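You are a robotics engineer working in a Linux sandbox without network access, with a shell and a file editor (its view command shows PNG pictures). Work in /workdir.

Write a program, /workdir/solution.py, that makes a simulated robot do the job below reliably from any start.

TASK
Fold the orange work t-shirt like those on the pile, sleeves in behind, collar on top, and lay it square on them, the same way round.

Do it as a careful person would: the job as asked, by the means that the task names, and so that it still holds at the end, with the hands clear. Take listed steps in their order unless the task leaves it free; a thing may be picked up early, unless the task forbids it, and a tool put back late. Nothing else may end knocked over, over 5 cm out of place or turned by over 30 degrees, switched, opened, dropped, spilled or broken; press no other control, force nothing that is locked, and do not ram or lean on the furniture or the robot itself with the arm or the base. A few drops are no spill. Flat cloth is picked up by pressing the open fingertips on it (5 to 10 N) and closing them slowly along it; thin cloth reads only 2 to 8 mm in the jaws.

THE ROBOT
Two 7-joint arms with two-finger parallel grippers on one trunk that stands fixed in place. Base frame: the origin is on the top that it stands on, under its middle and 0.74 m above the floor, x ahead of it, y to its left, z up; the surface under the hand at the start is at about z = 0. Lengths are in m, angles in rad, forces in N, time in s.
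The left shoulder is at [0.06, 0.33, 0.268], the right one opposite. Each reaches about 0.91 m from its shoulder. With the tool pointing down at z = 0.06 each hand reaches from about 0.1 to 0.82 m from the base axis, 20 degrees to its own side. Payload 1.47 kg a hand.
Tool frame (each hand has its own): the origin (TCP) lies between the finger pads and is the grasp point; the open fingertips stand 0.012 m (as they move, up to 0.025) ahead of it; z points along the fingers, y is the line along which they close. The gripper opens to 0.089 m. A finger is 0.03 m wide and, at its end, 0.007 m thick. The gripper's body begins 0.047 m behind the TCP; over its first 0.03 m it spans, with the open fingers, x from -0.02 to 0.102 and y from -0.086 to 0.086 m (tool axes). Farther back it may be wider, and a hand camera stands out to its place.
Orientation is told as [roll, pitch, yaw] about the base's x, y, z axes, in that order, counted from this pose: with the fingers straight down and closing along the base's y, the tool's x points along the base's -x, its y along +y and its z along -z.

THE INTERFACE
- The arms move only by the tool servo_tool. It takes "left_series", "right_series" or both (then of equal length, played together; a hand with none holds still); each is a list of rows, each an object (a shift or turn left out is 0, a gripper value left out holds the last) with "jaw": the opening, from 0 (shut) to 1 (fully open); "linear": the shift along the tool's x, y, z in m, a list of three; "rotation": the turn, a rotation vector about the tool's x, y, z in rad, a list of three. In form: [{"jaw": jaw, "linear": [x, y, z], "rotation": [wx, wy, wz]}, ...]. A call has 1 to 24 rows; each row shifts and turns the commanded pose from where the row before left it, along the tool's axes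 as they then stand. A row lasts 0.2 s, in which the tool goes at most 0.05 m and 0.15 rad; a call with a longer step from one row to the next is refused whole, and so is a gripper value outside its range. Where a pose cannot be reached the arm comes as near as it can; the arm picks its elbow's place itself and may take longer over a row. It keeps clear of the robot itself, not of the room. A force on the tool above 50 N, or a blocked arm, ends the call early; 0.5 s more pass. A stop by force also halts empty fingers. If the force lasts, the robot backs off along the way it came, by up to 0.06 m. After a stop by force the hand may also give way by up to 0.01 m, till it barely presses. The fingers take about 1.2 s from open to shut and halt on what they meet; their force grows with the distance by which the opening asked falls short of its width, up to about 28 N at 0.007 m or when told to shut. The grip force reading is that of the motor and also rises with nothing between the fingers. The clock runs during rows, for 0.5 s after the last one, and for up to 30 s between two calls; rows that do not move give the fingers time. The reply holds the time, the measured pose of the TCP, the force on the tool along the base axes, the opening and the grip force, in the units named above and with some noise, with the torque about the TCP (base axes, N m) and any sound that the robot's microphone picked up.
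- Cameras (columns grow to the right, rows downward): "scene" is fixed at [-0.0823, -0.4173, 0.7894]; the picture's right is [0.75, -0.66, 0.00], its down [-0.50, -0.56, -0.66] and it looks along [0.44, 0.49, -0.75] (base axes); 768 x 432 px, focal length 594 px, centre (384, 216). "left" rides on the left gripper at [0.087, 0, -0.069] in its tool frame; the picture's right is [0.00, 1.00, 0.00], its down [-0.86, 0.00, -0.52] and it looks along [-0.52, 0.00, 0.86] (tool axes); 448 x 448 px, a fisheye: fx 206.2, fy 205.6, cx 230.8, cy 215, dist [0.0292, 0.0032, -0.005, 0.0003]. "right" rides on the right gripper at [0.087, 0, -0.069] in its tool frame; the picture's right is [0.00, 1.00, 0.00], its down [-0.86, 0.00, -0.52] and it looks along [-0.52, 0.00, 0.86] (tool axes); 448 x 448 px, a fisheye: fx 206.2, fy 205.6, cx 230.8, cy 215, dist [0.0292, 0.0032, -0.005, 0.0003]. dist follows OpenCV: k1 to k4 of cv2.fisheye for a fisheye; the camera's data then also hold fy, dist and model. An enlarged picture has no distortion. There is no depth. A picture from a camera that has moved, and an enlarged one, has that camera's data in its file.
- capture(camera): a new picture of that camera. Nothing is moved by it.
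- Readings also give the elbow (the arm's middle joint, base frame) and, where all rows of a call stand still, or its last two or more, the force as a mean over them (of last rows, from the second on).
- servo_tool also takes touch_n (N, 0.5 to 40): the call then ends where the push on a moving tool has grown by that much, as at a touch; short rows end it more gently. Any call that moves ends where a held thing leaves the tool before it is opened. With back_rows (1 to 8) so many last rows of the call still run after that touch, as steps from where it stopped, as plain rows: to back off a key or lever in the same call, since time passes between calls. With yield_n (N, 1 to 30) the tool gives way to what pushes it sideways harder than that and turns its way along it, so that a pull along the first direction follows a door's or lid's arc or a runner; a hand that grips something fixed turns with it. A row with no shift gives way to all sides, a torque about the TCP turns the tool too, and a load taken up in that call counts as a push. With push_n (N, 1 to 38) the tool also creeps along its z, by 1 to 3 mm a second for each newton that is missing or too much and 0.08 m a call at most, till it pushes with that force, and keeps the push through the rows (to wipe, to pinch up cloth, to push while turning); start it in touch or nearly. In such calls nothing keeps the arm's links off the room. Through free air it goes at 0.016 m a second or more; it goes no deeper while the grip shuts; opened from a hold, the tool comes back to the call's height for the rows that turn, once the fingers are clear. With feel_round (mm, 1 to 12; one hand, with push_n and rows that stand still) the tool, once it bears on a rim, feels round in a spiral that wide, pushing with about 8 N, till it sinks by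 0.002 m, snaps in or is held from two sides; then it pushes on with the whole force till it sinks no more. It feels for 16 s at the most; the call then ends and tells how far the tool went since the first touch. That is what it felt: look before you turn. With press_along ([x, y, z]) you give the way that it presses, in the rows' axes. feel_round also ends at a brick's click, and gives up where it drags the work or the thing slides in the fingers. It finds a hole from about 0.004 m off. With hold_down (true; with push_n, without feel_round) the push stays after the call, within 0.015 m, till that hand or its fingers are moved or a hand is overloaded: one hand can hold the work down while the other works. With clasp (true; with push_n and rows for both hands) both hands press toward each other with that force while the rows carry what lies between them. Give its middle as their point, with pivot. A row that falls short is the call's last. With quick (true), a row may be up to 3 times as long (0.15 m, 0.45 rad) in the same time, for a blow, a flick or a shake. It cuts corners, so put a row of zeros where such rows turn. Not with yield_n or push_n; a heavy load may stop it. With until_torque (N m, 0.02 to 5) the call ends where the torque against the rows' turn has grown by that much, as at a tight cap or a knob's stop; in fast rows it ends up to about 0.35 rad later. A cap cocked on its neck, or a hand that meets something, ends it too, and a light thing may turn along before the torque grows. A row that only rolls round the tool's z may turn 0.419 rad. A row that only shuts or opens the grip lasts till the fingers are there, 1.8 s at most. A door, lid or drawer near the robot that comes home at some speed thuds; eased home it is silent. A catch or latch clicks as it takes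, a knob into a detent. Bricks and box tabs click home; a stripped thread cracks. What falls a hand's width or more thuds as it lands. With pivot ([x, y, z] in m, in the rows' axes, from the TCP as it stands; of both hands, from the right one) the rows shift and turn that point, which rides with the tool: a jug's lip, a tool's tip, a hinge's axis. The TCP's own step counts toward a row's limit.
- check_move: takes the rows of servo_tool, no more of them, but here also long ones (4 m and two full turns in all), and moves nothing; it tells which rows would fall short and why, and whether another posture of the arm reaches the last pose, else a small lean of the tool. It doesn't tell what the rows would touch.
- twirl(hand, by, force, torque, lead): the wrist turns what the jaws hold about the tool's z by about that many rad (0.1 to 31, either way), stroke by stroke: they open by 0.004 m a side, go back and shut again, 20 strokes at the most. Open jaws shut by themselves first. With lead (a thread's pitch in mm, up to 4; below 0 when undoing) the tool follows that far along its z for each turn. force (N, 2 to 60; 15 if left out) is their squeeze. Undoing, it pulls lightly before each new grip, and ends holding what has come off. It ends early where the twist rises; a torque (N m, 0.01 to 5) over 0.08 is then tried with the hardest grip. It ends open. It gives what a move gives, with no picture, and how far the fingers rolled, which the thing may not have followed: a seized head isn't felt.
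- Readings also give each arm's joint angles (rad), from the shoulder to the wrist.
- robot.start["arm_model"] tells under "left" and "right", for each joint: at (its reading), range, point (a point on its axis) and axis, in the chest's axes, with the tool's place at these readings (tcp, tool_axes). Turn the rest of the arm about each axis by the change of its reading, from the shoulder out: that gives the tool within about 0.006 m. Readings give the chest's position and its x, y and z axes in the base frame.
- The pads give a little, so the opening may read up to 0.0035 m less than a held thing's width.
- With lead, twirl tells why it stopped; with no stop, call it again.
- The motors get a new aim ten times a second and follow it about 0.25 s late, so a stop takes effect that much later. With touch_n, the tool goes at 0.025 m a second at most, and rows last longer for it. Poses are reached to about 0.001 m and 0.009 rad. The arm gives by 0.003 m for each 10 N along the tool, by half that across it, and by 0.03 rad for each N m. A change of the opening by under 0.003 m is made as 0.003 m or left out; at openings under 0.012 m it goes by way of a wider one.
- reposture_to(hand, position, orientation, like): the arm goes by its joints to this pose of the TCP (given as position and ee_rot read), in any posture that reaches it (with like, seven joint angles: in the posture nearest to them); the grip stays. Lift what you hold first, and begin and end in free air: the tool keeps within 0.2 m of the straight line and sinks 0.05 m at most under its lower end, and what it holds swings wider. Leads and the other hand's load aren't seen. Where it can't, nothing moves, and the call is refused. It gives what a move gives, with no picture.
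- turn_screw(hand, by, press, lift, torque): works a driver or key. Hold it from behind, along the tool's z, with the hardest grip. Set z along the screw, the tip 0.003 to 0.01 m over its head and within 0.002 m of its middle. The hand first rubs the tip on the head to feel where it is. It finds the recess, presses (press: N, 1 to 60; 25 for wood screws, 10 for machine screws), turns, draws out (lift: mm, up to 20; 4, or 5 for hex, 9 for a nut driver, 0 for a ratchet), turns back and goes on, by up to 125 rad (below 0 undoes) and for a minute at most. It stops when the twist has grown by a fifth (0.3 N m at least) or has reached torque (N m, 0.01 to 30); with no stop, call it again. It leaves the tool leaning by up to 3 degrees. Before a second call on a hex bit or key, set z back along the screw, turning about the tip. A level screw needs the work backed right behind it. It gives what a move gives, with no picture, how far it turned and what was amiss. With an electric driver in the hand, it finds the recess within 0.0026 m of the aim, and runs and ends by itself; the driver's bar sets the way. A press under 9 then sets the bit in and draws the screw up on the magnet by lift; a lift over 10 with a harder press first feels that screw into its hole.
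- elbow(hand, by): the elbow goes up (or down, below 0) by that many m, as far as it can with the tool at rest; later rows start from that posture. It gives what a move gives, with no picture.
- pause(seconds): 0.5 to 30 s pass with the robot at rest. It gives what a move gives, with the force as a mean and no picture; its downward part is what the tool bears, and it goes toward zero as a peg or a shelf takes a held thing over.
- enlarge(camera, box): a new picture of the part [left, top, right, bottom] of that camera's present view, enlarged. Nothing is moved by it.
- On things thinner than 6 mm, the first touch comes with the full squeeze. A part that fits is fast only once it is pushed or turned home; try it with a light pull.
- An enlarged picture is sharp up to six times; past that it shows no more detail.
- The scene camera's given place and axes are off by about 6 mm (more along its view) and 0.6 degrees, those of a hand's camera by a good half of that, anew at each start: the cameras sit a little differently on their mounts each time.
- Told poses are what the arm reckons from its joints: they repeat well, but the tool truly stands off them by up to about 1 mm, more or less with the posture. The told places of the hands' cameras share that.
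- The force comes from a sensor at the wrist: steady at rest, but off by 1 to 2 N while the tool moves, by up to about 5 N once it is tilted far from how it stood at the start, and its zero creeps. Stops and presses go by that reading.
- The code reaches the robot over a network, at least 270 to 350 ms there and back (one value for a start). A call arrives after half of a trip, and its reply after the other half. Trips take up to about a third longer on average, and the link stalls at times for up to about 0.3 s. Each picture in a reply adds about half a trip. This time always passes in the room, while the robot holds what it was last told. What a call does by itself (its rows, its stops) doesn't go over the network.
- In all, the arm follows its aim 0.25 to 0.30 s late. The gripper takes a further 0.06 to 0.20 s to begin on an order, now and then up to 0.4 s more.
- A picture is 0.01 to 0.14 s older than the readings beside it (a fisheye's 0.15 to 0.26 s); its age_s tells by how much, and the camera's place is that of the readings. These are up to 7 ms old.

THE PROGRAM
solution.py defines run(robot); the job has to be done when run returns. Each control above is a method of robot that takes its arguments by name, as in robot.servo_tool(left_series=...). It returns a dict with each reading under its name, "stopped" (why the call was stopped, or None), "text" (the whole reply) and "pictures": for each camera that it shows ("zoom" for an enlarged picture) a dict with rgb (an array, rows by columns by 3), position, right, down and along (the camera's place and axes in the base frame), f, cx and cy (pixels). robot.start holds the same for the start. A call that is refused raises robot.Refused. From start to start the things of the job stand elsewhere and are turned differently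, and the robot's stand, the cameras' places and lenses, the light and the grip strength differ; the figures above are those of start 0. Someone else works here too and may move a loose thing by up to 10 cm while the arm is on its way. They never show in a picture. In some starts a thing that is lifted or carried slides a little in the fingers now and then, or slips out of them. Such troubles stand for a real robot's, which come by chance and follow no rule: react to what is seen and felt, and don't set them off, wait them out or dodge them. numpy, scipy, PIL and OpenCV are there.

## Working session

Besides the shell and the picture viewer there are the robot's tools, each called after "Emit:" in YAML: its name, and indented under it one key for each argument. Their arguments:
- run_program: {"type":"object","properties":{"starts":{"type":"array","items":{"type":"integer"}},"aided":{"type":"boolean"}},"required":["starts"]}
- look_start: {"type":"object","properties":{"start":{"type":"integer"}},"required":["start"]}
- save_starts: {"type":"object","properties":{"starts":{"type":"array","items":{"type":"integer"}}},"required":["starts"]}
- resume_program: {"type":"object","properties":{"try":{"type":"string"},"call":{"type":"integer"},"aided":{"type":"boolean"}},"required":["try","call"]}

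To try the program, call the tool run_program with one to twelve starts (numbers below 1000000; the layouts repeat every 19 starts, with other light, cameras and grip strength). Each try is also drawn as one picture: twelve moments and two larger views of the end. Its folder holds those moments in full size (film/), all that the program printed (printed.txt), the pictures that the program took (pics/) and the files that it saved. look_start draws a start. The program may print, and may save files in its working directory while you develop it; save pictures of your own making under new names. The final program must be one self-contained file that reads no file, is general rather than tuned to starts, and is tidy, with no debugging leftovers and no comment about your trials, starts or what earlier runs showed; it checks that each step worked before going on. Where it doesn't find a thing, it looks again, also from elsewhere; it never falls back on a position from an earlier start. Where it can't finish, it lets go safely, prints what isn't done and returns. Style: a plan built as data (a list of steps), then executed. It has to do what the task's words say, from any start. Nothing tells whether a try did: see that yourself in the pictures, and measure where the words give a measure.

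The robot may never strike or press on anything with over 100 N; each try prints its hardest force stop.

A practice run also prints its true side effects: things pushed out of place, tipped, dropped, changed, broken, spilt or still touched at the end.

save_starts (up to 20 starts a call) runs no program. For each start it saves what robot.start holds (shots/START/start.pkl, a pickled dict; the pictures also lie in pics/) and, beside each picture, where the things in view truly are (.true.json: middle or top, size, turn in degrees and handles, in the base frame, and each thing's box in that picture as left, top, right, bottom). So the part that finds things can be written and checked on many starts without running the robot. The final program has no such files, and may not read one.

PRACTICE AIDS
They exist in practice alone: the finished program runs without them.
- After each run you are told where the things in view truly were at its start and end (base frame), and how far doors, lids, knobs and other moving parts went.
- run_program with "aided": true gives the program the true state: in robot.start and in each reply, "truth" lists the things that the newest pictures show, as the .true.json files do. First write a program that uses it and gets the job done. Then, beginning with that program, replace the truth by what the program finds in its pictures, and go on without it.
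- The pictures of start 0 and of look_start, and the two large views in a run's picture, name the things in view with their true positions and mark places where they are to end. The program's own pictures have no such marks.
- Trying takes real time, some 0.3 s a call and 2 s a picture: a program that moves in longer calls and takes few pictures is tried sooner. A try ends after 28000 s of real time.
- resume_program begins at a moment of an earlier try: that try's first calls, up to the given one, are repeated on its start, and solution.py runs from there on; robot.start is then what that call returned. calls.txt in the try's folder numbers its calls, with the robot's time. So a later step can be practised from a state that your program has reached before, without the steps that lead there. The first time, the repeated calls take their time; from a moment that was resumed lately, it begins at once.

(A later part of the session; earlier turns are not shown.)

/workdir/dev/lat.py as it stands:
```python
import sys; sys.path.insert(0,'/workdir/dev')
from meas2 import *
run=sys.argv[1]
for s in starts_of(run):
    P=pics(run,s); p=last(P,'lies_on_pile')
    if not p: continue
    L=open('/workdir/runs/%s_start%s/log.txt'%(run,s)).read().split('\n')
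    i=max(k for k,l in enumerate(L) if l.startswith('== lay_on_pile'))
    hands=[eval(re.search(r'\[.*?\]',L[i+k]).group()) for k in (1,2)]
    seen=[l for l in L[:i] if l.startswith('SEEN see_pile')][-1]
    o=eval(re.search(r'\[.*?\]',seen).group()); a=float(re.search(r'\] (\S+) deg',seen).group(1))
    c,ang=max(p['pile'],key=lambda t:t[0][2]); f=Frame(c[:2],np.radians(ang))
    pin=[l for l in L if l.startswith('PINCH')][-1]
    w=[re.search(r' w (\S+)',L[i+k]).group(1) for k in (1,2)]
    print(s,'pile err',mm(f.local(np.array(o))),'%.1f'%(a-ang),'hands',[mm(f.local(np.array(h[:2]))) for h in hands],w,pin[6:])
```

Emit:
run_program:
  starts: [9,1,6,15,10,12,16,7,18,2,3,4]
  aided: true

```text
start 9: the program ran to its end; ended at 326 s after 125 calls; force stops 0; side effects: none; picture: runs/032_start9/film.png
truly, at the start (base frame, m): orange work t-shirt middle [0.23, -0.151, 0.017], its own corners (two of the hem, then the upper outer ends) [[0.351, 0.115, 0.002], [0.007, -0.188, 0.002], [0.46, -0.3, 0.002], [0.224, -0.071, 0.07]], the middle of its top edge [0.28, -0.189, 0.04], 35% lying open; folded orange t-shirt middle [0.264, -0.691, 0.029], turned -84.0 degrees; folded orange t-shirt middle [0.267, -0.681, 0.009], turned -86.0 degrees
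truly, at the end (base frame, m): orange work t-shirt middle [0.256, -0.697, 0.05], its own corners (two of the hem, then the upper outer ends) [[0.394, -0.672, 0.053], [0.403, -0.735, 0.053], [0.347, -0.8, 0.049], [0.363, -0.72, 0.062]], the middle of its top edge [0.43, -0.675, 0.041], 28% lying open; folded orange t-shirt middle [0.266, -0.687, 0.029], turned -84.0 degrees; folded orange t-shirt middle [0.274, -0.682, 0.009], turned -85.0 degrees
variant 0 {}

start 1: the program ran to its end; ended at 307 s after 126 calls; force stops 0; side effects: none; picture: runs/032_start1/film.png
truly, at the start (base frame, m): orange work t-shirt middle [0.242, -0.158, 0.017], its own corners (two of the hem, then the upper outer ends) [[0.425, 0.069, 0.002], [0.016, -0.139, 0.002], [0.428, -0.36, 0.002], [0.256, -0.08, 0.07]], the middle of its top edge [0.281, -0.207, 0.04], 35% lying open; folded orange t-shirt middle [0.258, -0.683, 0.029], turned -94.0 degrees; folded orange t-shirt middle [0.263, -0.685, 0.009], turned -97.0 degrees
truly, at the end (base frame, m): orange work t-shirt middle [0.238, -0.692, 0.051], its own corners (two of the hem, then the upper outer ends) [[0.397, -0.668, 0.047], [0.386, -0.765, 0.049], [0.285, -0.837, 0.042], [0.326, -0.698, 0.05]], the middle of its top edge [0.407, -0.712, 0.044], 28% lying open; folded orange t-shirt middle [0.259, -0.678, 0.029], turned -95.0 degrees; folded orange t-shirt middle [0.269, -0.685, 0.009], turned -96.0 degrees
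variant 1 {'half': 0.322}

start 6: the program ran to its end; ended at 309 s after 123 calls; force stops 0; side effects: none; picture: runs/032_start6/film.png
truly, at the start (base frame, m): orange work t-shirt middle [0.247, -0.148, 0.017], its own corners (two of the hem, then the upper outer ends) [[0.32, 0.134, 0.002], [0.033, -0.224, 0.002], [0.499, -0.256, 0.002], [0.228, -0.071, 0.07]], the middle of its top edge [0.302, -0.177, 0.04], 35% lying open; folded orange t-shirt middle [0.212, -0.672, 0.029], turned -74.0 degrees; folded orange t-shirt middle [0.213, -0.666, 0.009], turned -77.0 degrees
truly, at the end (base frame, m): orange work t-shirt middle [0.201, -0.683, 0.052], its own corners (two of the hem, then the upper outer ends) [[0.324, -0.625, 0.048], [0.316, -0.695, 0.058], [0.311, -0.74, 0.048], [0.303, -0.676, 0.056]], the middle of its top edge [0.377, -0.625, 0.041], 29% lying open; folded orange t-shirt middle [0.213, -0.676, 0.029], turned -74.0 degrees; folded orange t-shirt middle [0.22, -0.676, 0.009], turned -76.0 degrees
variant 2 {'out': [(0.44, 0.455)], 'far': [(0.6, 0.447, 0.4)], 'land': (0.19, 0.36), 'end_z': 0.055}

start 15: the program ran to its end; ended at 113 s after 58 calls; force stops 0; side effects: none; picture: runs/032_start15/film.png
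truly, at the start (base frame, m): orange work t-shirt middle [0.256, -0.183, 0.017], its own corners (two of the hem, then the upper outer ends) [[0.422, 0.057, 0.002], [0.029, -0.18, 0.002], [0.455, -0.371, 0.002], [0.264, -0.104, 0.07]], the middle of its top edge [0.298, -0.229, 0.04], 35% lying open; folded orange t-shirt middle [0.265, -0.651, 0.029], turned -86.0 degrees; folded orange t-shirt middle [0.268, -0.643, 0.009], turned -88.0 degrees
truly, at the end (base frame, m): orange work t-shirt middle [0.39, 0.07, 0.006], its own corners (two of the hem, then the upper outer ends) [[0.587, 0.423, 0.002], [0.362, 0.397, 0.001], [0.278, -0.164, 0.001], [0.481, -0.069, 0.001]], the middle of its top edge [0.371, -0.229, 0.002], 71% lying open; folded orange t-shirt middle [0.265, -0.651, 0.029], turned -86.0 degrees; folded orange t-shirt middle [0.268, -0.643, 0.009], turned -88.0 degrees
variant 3 {'out': [(0.53, 0.535), (0.53, 0.535), (0.53, 0.535), (0.53, 0.535), (0.53, 0.535), (0.53, 0.535), (0.53, 0.535), (0.53, 0.535)], 'half': 0.322, 'land': (0.21, 0.345)}
Trouble in the step 'spread the shirt out': the shirt does not lie open
Trouble in the step 'spread the shirt out': the sleeve was not found
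Trouble in the step 'spread the shirt out': the sleeve was not found
Trouble in the step 'spread the shirt out': the sleeve was not found
Not done: spread the shirt out; turn it over and fold one side in; fold the other side in; fold it in half; slide the pile over; lay the shirt on the pile; slide the pile back

start 10: the program ran to its end; ended at 336 s after 130 calls; force stops 0; side effects: none; picture: runs/032_start10/film.png
truly, at the start (base frame, m): orange work t-shirt middle [0.233, -0.147, 0.017], its own corners (two of the hem, then the upper outer ends) [[0.355, 0.118, 0.002], [0.009, -0.183, 0.002], [0.462, -0.297, 0.002], [0.228, -0.067, 0.07]], the middle of its top edge [0.283, -0.185, 0.04], 35% lying open; folded orange t-shirt middle [0.166, -0.571, 0.029], turned -92.0 degrees; folded orange t-shirt middle [0.171, -0.57, 0.009], turned -95.0 degrees
truly, at the end (base frame, m): orange work t-shirt middle [0.15, -0.589, 0.052], its own corners (two of the hem, then the upper outer ends) [[0.285, -0.589, 0.054], [0.257, -0.683, 0.052], [0.226, -0.68, 0.049], [0.25, -0.63, 0.059]], the middle of its top edge [0.338, -0.573, 0.041], 29% lying open; folded orange t-shirt middle [0.164, -0.571, 0.029], turned -91.0 degrees
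variant 4 {'out': [(0.47, 0.48)], 'far': [(0.6, 0.467, 0.4)], 'width': {'left': 0.266, 'right': 0.24}}

start 12: the program ran to its end; ended at 302 s after 118 calls; force stops 0; side effects: none; picture: runs/032_start12/film.png
truly, at the start (base frame, m): orange work t-shirt middle [0.254, -0.155, 0.017], its own corners (two of the hem, then the upper outer ends) [[0.328, 0.128, 0.002], [0.04, -0.229, 0.002], [0.506, -0.263, 0.002], [0.235, -0.077, 0.07]], the middle of its top edge [0.309, -0.184, 0.04], 35% lying open; folded orange t-shirt middle [0.285, -0.665, 0.029], turned -99.0 degrees; folded orange t-shirt middle [0.29, -0.663, 0.009], turned -101.0 degrees
truly, at the end (base frame, m): orange work t-shirt middle [0.282, -0.667, 0.051], its own corners (two of the hem, then the upper outer ends) [[0.418, -0.648, 0.056], [0.425, -0.726, 0.049], [0.359, -0.765, 0.049], [0.377, -0.71, 0.06]], the middle of its top edge [0.455, -0.684, 0.041], 28% lying open; folded orange t-shirt middle [0.297, -0.664, 0.029], turned -98.0 degrees; folded orange t-shirt middle [0.3, -0.671, 0.009], turned -99.0 degrees
variant 5 {'out': [(0.44, 0.47)], 'far': [(0.6, 0.46, 0.4), (0.6, 0.46, 0.4), (0.6, 0.46, 0.4), (0.6, 0.46, 0.4), (0.6, 0.46, 0.4)], 'half': 0.322, 'end_z': 0.055}

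start 16: the program ran to its end; ended at 271 s after 123 calls; force stops 0; side effects: none; picture: runs/032_start16/film.png
truly, at the start (base frame, m): orange work t-shirt middle [0.246, -0.125, 0.017], its own corners (two of the hem, then the upper outer ends) [[0.438, 0.095, 0.002], [0.021, -0.096, 0.002], [0.423, -0.334, 0.002], [0.263, -0.047, 0.07]], the middle of its top edge [0.282, -0.175, 0.04], 35% lying open; folded orange t-shirt middle [0.312, -0.628, 0.029], turned -82.0 degrees; folded orange t-shirt middle [0.314, -0.616, 0.009], turned -85.0 degrees
truly, at the end (base frame, m): orange work t-shirt middle [0.324, 0.128, 0.017], its own corners (two of the hem, then the upper outer ends) [[0.28, 0.298, 0.014], [0.36, 0.301, 0.014], [0.508, 0.161, 0.006], [0.348, 0.149, 0.035]], the middle of its top edge [0.267, 0.07, 0.043], 25% lying open; folded orange t-shirt middle [0.312, -0.628, 0.029], turned -82.0 degrees; folded orange t-shirt middle [0.314, -0.616, 0.009], turned -85.0 degrees
variant 6 {'width': {'left': 0.266, 'right': 0.24}, 'land': (0.17, 0.36)}
Trouble in the step 'fold it in half': the folded shirt was not found
Trouble in the step 'spread the shirt out': the right hand did not get there
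Trouble in the step 'spread the shirt out': the right hand did not get there
Trouble in the step 'spread the shirt out': the right hand did not get there
Not done: spread the shirt out; turn it over and fold one side in; fold the other side in; fold it in half; slide the pile over; lay the shirt on the pile; slide the pile back

start 7: the program ran to its end; ended at 297 s after 121 calls; force stops 0; side effects: none; picture: runs/032_start7/film.png
truly, at the start (base frame, m): orange work t-shirt middle [0.192, -0.135, 0.017], its own corners (two of the hem, then the upper outer ends) [[0.311, 0.132, 0.002], [-0.031, -0.174, 0.002], [0.423, -0.282, 0.002], [0.186, -0.055, 0.07]], the middle of its top edge [0.242, -0.172, 0.04], 35% lying open; folded orange t-shirt middle [0.229, -0.594, 0.029], turned -82.0 degrees; folded orange t-shirt middle [0.231, -0.582, 0.009], turned -85.0 degrees
truly, at the end (base frame, m): orange work t-shirt middle [0.225, -0.598, 0.051], its own corners (two of the hem, then the upper outer ends) [[0.359, -0.531, 0.046], [0.359, -0.628, 0.062], [0.319, -0.707, 0.045], [0.321, -0.599, 0.047]], the middle of its top edge [0.401, -0.574, 0.041], 29% lying open; folded orange t-shirt middle [0.232, -0.592, 0.029], turned -81.0 degrees; folded orange t-shirt middle [0.24, -0.586, 0.009], turned -82.0 degrees
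variant 7 {'out': [(0.47, 0.48)], 'far': [(0.6, 0.467, 0.4)], 'half': 0.322, 'land': (0.19, 0.36)}

start 18: the program ran to its end; ended at 305 s after 124 calls; force stops 0; side effects: none; picture: runs/032_start18/film.png
truly, at the start (base frame, m): orange work t-shirt middle [0.218, -0.139, 0.017], its own corners (two of the hem, then the upper outer ends) [[0.374, 0.108, 0.002], [-0.008, -0.146, 0.002], [0.426, -0.318, 0.002], [0.223, -0.06, 0.07]], the middle of its top edge [0.262, -0.183, 0.04], 35% lying open; folded orange t-shirt middle [0.204, -0.596, 0.029], turned -92.0 degrees; folded orange t-shirt middle [0.21, -0.596, 0.009], turned -95.0 degrees
truly, at the end (base frame, m): orange work t-shirt middle [0.185, -0.589, 0.051], its own corners (two of the hem, then the upper outer ends) [[0.325, -0.546, 0.047], [0.297, -0.631, 0.063], [0.222, -0.685, 0.059], [0.294, -0.605, 0.058]], the middle of its top edge [0.36, -0.593, 0.041], 29% lying open; folded orange t-shirt middle [0.204, -0.593, 0.029], turned -92.0 degrees; folded orange t-shirt middle [0.215, -0.597, 0.009], turned -93.0 degrees
variant 8 {'out': [(0.44, 0.47)], 'far': [(0.6, 0.46, 0.4), (0.6, 0.46, 0.4), (0.6, 0.46, 0.4), (0.6, 0.46, 0.4), (0.6, 0.46, 0.4)], 'apart': 0.2}

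start 2: the program ran to its end; ended at 324 s after 129 calls; force stops 0; side effects: none; picture: runs/032_start2/film.png
truly, at the start (base frame, m): orange work t-shirt middle [0.257, -0.159, 0.017], its own corners (two of the hem, then the upper outer ends) [[0.384, 0.104, 0.002], [0.033, -0.191, 0.002], [0.483, -0.314, 0.002], [0.253, -0.079, 0.07]], the middle of its top edge [0.306, -0.198, 0.04], 35% lying open; folded orange t-shirt middle [0.212, -0.626, 0.029], turned -95.0 degrees; folded orange t-shirt middle [0.217, -0.629, 0.009], turned -98.0 degrees
truly, at the end (base frame, m): orange work t-shirt middle [0.198, -0.632, 0.051], its own corners (two of the hem, then the upper outer ends) [[0.342, -0.618, 0.054], [0.316, -0.695, 0.05], [0.286, -0.726, 0.049], [0.293, -0.655, 0.051]], the middle of its top edge [0.378, -0.642, 0.041], 29% lying open; folded orange t-shirt middle [0.214, -0.627, 0.029], turned -95.0 degrees; folded orange t-shirt middle [0.223, -0.636, 0.009], turned -96.0 degrees
variant 9 {'out': [(0.44, 0.455)], 'far': [(0.6, 0.447, 0.4)], 'width': {'left': 0.266, 'right': 0.24}, 'half': 0.322}

start 3: the program ran to its end; ended at 296 s after 124 calls; force stops 0; side effects: none; picture: runs/032_start3/film.png
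truly, at the start (base frame, m): orange work t-shirt middle [0.227, -0.158, 0.017], its own corners (two of the hem, then the upper outer ends) [[0.46, 0.019, 0.002], [0.013, -0.084, 0.002], [0.359, -0.398, 0.002], [0.26, -0.085, 0.07]], the middle of its top edge [0.253, -0.215, 0.04], 35% lying open; folded orange t-shirt middle [0.208, -0.585, 0.029], turned -95.0 degrees; folded orange t-shirt middle [0.213, -0.588, 0.009], turned -97.0 degrees
truly, at the end (base frame, m): orange work t-shirt middle [0.191, -0.596, 0.052], its own corners (two of the hem, then the upper outer ends) [[0.335, -0.565, 0.05], [0.313, -0.642, 0.054], [0.247, -0.704, 0.058], [0.295, -0.613, 0.056]], the middle of its top edge [0.367, -0.605, 0.041], 28% lying open; folded orange t-shirt middle [0.209, -0.587, 0.029], turned -94.0 degrees; folded orange t-shirt middle [0.218, -0.594, 0.009], turned -95.0 degrees
variant 10 {'out': [(0.53, 0.535), (0.53, 0.535), (0.53, 0.535), (0.53, 0.535), (0.53, 0.535), (0.53, 0.535), (0.53, 0.535), (0.53, 0.535)], 'end_z': 0.055}

start 4: the program ran to its end; ended at 283 s after 116 calls; force stops 0; side effects: none; picture: runs/032_start4/film.png
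truly, at the start (base frame, m): orange work t-shirt middle [0.234, -0.158, 0.017], its own corners (two of the hem, then the upper outer ends) [[0.352, 0.109, 0.002], [0.011, -0.198, 0.002], [0.466, -0.305, 0.002], [0.227, -0.079, 0.07]], the middle of its top edge [0.284, -0.196, 0.04], 35% lying open; folded orange t-shirt middle [0.304, -0.689, 0.029], turned -82.0 degrees; folded orange t-shirt middle [0.307, -0.677, 0.009], turned -84.0 degrees
truly, at the end (base frame, m): orange work t-shirt middle [0.298, -0.687, 0.05], its own corners (two of the hem, then the upper outer ends) [[0.45, -0.627, 0.05], [0.479, -0.738, 0.05], [0.382, -0.807, 0.054], [0.373, -0.707, 0.047]], the middle of its top edge [0.459, -0.648, 0.047], 28% lying open; folded orange t-shirt middle [0.311, -0.684, 0.029], turned -83.0 degrees; folded orange t-shirt middle [0.314, -0.678, 0.009], turned -84.0 degrees
variant 11 {'out': [(0.47, 0.48)], 'far': [(0.6, 0.467, 0.4)], 'half': 0.315}
```

```bash
cd /workdir; python3 dev/meas2.py 032; python3 dev/lat.py 032 | cut -c1-90; grep -h 'CAMERA\|STACK' runs/032_start*/log.txt; S="9 1 6 15 10 12 16 7 18 2 3 4"; python3 dev/sel.py top:0.1,0.72,-0.4,0.1,0.0016 032 6 left 'lies_face_down:[0-9]+/_run' 0 $S 2>&1 | tail -3; cp tmp/o.jpg tmp/a.jpg;  python3 dev/sel.py top:0.1,0.72,-0.4,0.1,0.0016 032 6 left 'lies_as_strip' 0 $S;  cp tmp/o.jpg tmp/b.jpg; python3 dev/sel.py pile 032 5 right lies_on_pile 0 $S
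```

```text
== 9 variant 0 {}
  strip  w hem..shoulder [277, 265, 253, 249, 249, 249] len 669 neck 8
  half   w [270, 263, 265, 271, 270] mid [-12, -17, -14, -13, -11] u [-104, 244] neck -17 top 0.038
  stack  w [260, 263, 272, 282, 283] mid [-2, 0, -1, 2, 1] u [-178, 180] v [-140, 143] stripe [-80, 13] -1.5 neck [167, -3] 41 top 0.076
         corners [[128, 5, 54], [132, -59, 53], [69, -117, 49], [93, -40, 63]]
== 1 variant 1 {'half': 0.322}
  strip  w hem..shoulder [288, 267, 254, 248, 245, 246] len 658 neck 5
  half   w [271, 270, 281, 285, 286] mid [-9, -12, -12, -11, -10] u [-90, 222] neck -8 top 0.049
  stack  w [270, 275, 285, 297, 289] mid [-1, -4, -7, -11, -12] u [-190, 178] v [-160, 138] stripe [-98, 5] -2.3 neck [151, -17] 43 top 0.075
         corners [[137, 25, 47], [135, -71, 49], [41, -153, 42], [70, -11, 50]]
== 6 variant 2 {'out': [(0.44, 0.455)], 'far': [(0.6, 0.447, 0.4)], 'land': (0.19, 0.36), 'end_z': 0.055}
  strip  w hem..shoulder [267, 258, 253, 249, 249, 245] len 650 neck -3
  half   w [274, 274, 271, 262, 238] mid [-9, -14, -18, -19, -12] u [-107, 250] neck -27 top 0.041
  stack  w [263, 268, 278, 284, 281] mid [1, 1, 2, 1, -2] u [-191, 189] v [-143, 144] stripe [-80, 9] 1.5 neck [174, 6] 41 top 0.085
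         corners [[122, 20, 48], [94, -45, 59], [78, -87, 48], [87, -23, 56]]
== 15 variant 3 {'out': [(0.53, 0.535), (0.53, 0.535), (0.53, 0.535), (0.53, 0.535), (0.53, 0.535), (0.53, 0.535), (0.53, 0.535), (0.53, 0.535)], 'half': 0.322, 'land': (0.21, 0.345)}
   TypeError 'NoneType' object is not subscriptable
== 10 variant 4 {'out': [(0.47, 0.48)], 'far': [(0.6, 0.467, 0.4)], 'width': {'left': 0.266, 'right': 0.24}}
  strip  w hem..shoulder [243, 234, 236, 236, 235, 238] len 658 neck -2
  half   w [262, 260, 262, 269, 218] mid [-6, -15, -19, -29, -13] u [-117, 247] neck -15 top 0.044
  stack  w [256, 265, 283, 293, 300] mid [-6, -13, -12, -15, -12] u [-187, 197] v [-163, 139] stripe [-67, 6] 0.1 neck [179, 8] 41 top 0.076
         corners [[125, -9, 54], [100, -102, 53], [70, -102, 49], [91, -51, 59]]
== 12 variant 5 {'out': [(0.44, 0.47)], 'far': [(0.6, 0.46, 0.4), (0.6, 0.46, 0.4), (0.6, 0.46, 0.4), (0.6, 0.46, 0.4), (0.6, 0.46, 0.4)], 'half': 0.322, 'end_z': 0.055}
  strip  w hem..shoulder [258, 258, 253, 249, 249, 245] len 660 neck 3
  half   w [263, 251, 259, 260, 261] mid [-4, -8, -1, 3, 4] u [-100, 232] neck 8 top 0.067
  stack  w [264, 274, 288, 302, 304] mid [1, 1, 1, 5, 5] u [-190, 181] v [-147, 159] stripe [-87, 6] -0.4 neck [159, 3] 41 top 0.077
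         corners [[118, 34, 56], [134, -42, 49], [74, -90, 49], [85, -34, 60]]
== 16 variant 6 {'width': {'left': 0.266, 'right': 0.24}, 'land': (0.17, 0.36)}
  strip  w hem..shoulder [272, 254, 245, 237, 242, 237] len 651 neck 10
   AttributeError 'NoneType' object has no attribute 'span'
== 7 variant 7 {'out': [(0.47, 0.48)], 'far': [(0.6, 0.467, 0.4)], 'half': 0.322, 'land': (0.19, 0.36)}
  strip  w hem..shoulder [254, 256, 252, 244, 242, 243] len 656 neck 6
  half   w [259, 252, 255, 253, 253] mid [-8, -8, -2, 3, 7] u [-103, 229] neck 5 top 0.048
  stack  w [255, 263, 280, 293, 303] mid [3, 3, 4, 8, 10] u [-176, 186] v [-142, 161] stripe [-76, 6] -0.1 neck [172, -7] 41 top 0.074
         corners [[136, 43, 45], [120, -53, 62], [71, -126, 45], [89, -20, 48]]
== 18 variant 8 {'out': [(0.44, 0.47)], 'far': [(0.6, 0.46, 0.4), (0.6, 0.46, 0.4), (0.6, 0.46, 0.4), (0.6, 0.46, 0.4), (0.6, 0.46, 0.4)], 'apart': 0.2}
  strip  w hem..shoulder [271, 265, 253, 249, 251, 250] len 663 neck 7
  half   w [272, 266, 266, 270, 254] mid [-17, -12, -5, 2, -2] u [-103, 227] neck 10 top 0.051
  stack  w [265, 274, 289, 297, 295] mid [3, 7, 12, 20, 20] u [-191, 176] v [-132, 170] stripe [-91, 14] -0.1 neck [157, 7] 41 top 0.075
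         corners [[120, 53, 48], [94, -34, 63], [22, -90, 59], [91, -8, 58]]
== 2 variant 9 {'out': [(0.44, 0.455)], 'far': [(0.6, 0.447, 0.4)], 'width': {'left': 0.266, 'right': 0.24}, 'half': 0.322}
  strip  w hem..shoulder [266, 261, 248, 241, 239, 237] len 664 neck 11
  half   w [266, 272, 276, 278, 225] mid [-1, -7, -13, -20, -6] u [-114, 238] neck 14 top 0.053
  stack  w [259, 269, 283, 296, 292] mid [7, 7, 6, 5, 8] u [-191, 184] v [-144, 155] stripe [-79, 8] -0.4 neck [167, 0] 41 top 0.077
         corners [[128, 21, 54], [110, -57, 50], [82, -90, 49], [83, -19, 51]]
== 3 variant 10 {'out': [(0.53, 0.535), (0.53, 0.535), (0.53, 0.535), (0.53, 0.535), (0.53, 0.535), (0.53, 0.535), (0.53, 0.535), (0.53, 0.535)], 'end_z': 0.055}
  strip  w hem..shoulder [265, 260, 257, 249, 248, 247] len 656 neck 5
  half   w [270, 265, 268, 263, 261] mid [-7, -13, -14, -14, -12] u [-104, 217] neck -8 top 0.063
  stack  w [256, 264, 276, 282, 280] mid [-1, -2, -2, -1, -1] u [-186, 181] v [-143, 141] stripe [-81, 4] 0.9 neck [165, -5] 41 top 0.077
         corners [[128, 32, 50], [111, -46, 55], [51, -114, 58], [91, -19, 56]]
== 4 variant 11 {'out': [(0.47, 0.48)], 'far': [(0.6, 0.467, 0.4)], 'half': 0.315}
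  strip  w hem..shoulder [278, 267, 259, 250, 249, 246] len 653 neck 6
  half   w [269, 264, 274, 273, 282] mid [-14, -12, -9, -5, 1] u [-90, 251] neck -8 top 0.044
  stack  w [270, 275, 287, 301, 296] mid [8, 8, 6, 6, 12] u [-188, 174] v [-146, 161] stripe [-102, 17] 0.6 neck [152, 17] 48 top 0.074
         corners [[145, 39, 50], [159, -74, 51], [54, -131, 53], [60, -30, 48]]
9 pile err [-1, 1] -0.3 hands [[-148, 94], [-145, -91]] ['0.0072', '0.0075'] {'left': ([0.
1 pile err [-2, 0] -0.5 hands [[-147, 94], [-146, -93]] ['0.0076', '0.008'] {'left': ([0.2
6 pile err [-3, 2] 0.8 hands [[-145, 94], [-152, -93]] ['0.0072', '0.0079'] {'left': ([0.2
10 pile err [-2, -1] 0.5 hands [[-138, 91], [-157, -95]] ['0.0079', '0.0069'] {'left': ([0
12 pile err [-4, 0] 0.0 hands [[-152, 93], [-145, -94]] ['0.0076', '0.0068'] {'left': ([0.
7 pile err [-1, -1] 0.0 hands [[-152, 91], [-140, -95]] ['0.0064', '0.0064'] {'left': ([0.
18 pile err [-2, -1] 0.0 hands [[-156, 100], [-138, -102]] ['0.0069', '0.0076'] {'left': (
2 pile err [-1, 1] -0.4 hands [[-142, 95], [-150, -92]] ['0.0074', '0.0066'] {'left': ([0.
3 pile err [-2, -1] 0.4 hands [[-147, 92], [-145, -95]] ['0.0075', '0.0075'] {'left': ([0.
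4 pile err [-3, -1] -0.6 hands [[-150, 94], [-146, -94]] ['0.0071', '0.0064'] {'left': ([0
CAMERA left [-0.0055707   0.00234566] 0.0010883803471788411
CAMERA right [-0.00513502 -0.00118987] -0.0010786412892827002
STACK [-0.19045484 -0.15953457] [0.17505178 0.13658635] [-0.0993313   0.00278624] -0.030874031890105957 0.0
CAMERA left [-0.00138766  0.00034398] -0.0013939455600193718
CAMERA right [-0.00604332  0.00178091] 0.0005158154029736295
STACK [-0.18949061 -0.1598762 ] [0.19337962 0.14004615] [-0.06964047  0.0086022 ] -0.0069260031120981225 0.0
CAMERA left [ 0.00016147 -0.0031518 ] -0.0008255302428725741
CAMERA right [-0.00340306  0.00217828] 0.0034110120714103687
STACK [-0.18672026 -0.1452385 ] [0.18144602 0.16019565] [-0.08524118  0.00790761] -0.0073453042821425285 0.0
CAMERA left [-0.00686853  0.00294089] -0.0002561343047891018
CAMERA left [-0.00130692  0.00105415] -0.0011274894654496048
CAMERA left [-0.00389794 -0.0035237 ] -0.0008088154764316347
CAMERA right [-0.00346175 -0.00477136] -0.0008053635378928448
STACK [-0.18940015 -0.13570429] [0.1738124  0.16430828] [-0.09077453  0.01004267] 5.0381519228537286e-05 0.0
CAMERA left [-0.00437415 -0.00075615] -0.0004689122692143055
CAMERA right [-0.00114656 -0.00428077] -0.0026331190991477627
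STACK [-0.18868631 -0.14885888] [0.18291489 0.15006175] [-0.07742081  0.00150113] -0.001189310318081116 0.0
CAMERA left [-0.00246191 -0.00056916] -0.0008480150635363781
CAMERA right [-0.00278817 -0.00335472] -0.0038511679707440294
STACK [-0.18523349 -0.14509826] [0.18046032 0.13626211] [-0.08107125  0.00175915] 0.008857891554774788 0.0
CAMERA left [-0.00104241 -0.00393539] 0.005364227144897482
CAMERA right [ 0.00035143 -0.00224867] 0.000539275087572566
STACK [-0.18306858 -0.14584407] [0.17806659 0.15892127] [-0.09759374  0.01468379] 0.020209790519623017 0.0
CAMERA left [ 0.00295525 -0.00108974] 0.0011095631891331337
CAMERA right [0.00044262 0.00285895] -0.0012139989417025987
STACK [-0.1859656  -0.14294212] [0.1905551  0.14301578] [-0.07544608  0.01093331] 0.01058638126379119 0.0
CAMERA left [-0.00395328  0.00064978] 0.002348309350510114
CAMERA right [-0.0048206  -0.00408853] -0.0005414175548552613
STACK [-0.17728754 -0.14443726] [0.18118892 0.15730466] [-0.07887834  0.00320713] -0.0010930086838114583 0.0
CAMERA left [-0.00381008 -0.00118574] -0.003302181284822181
CAMERA right [-0.00028152  0.00132688] -0.0013217672476995013
STACK [-0.17584327 -0.13829233] [0.18058917 0.14316296] [-0.07754309  0.01349901] -0.020544795349438427 0.0
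```

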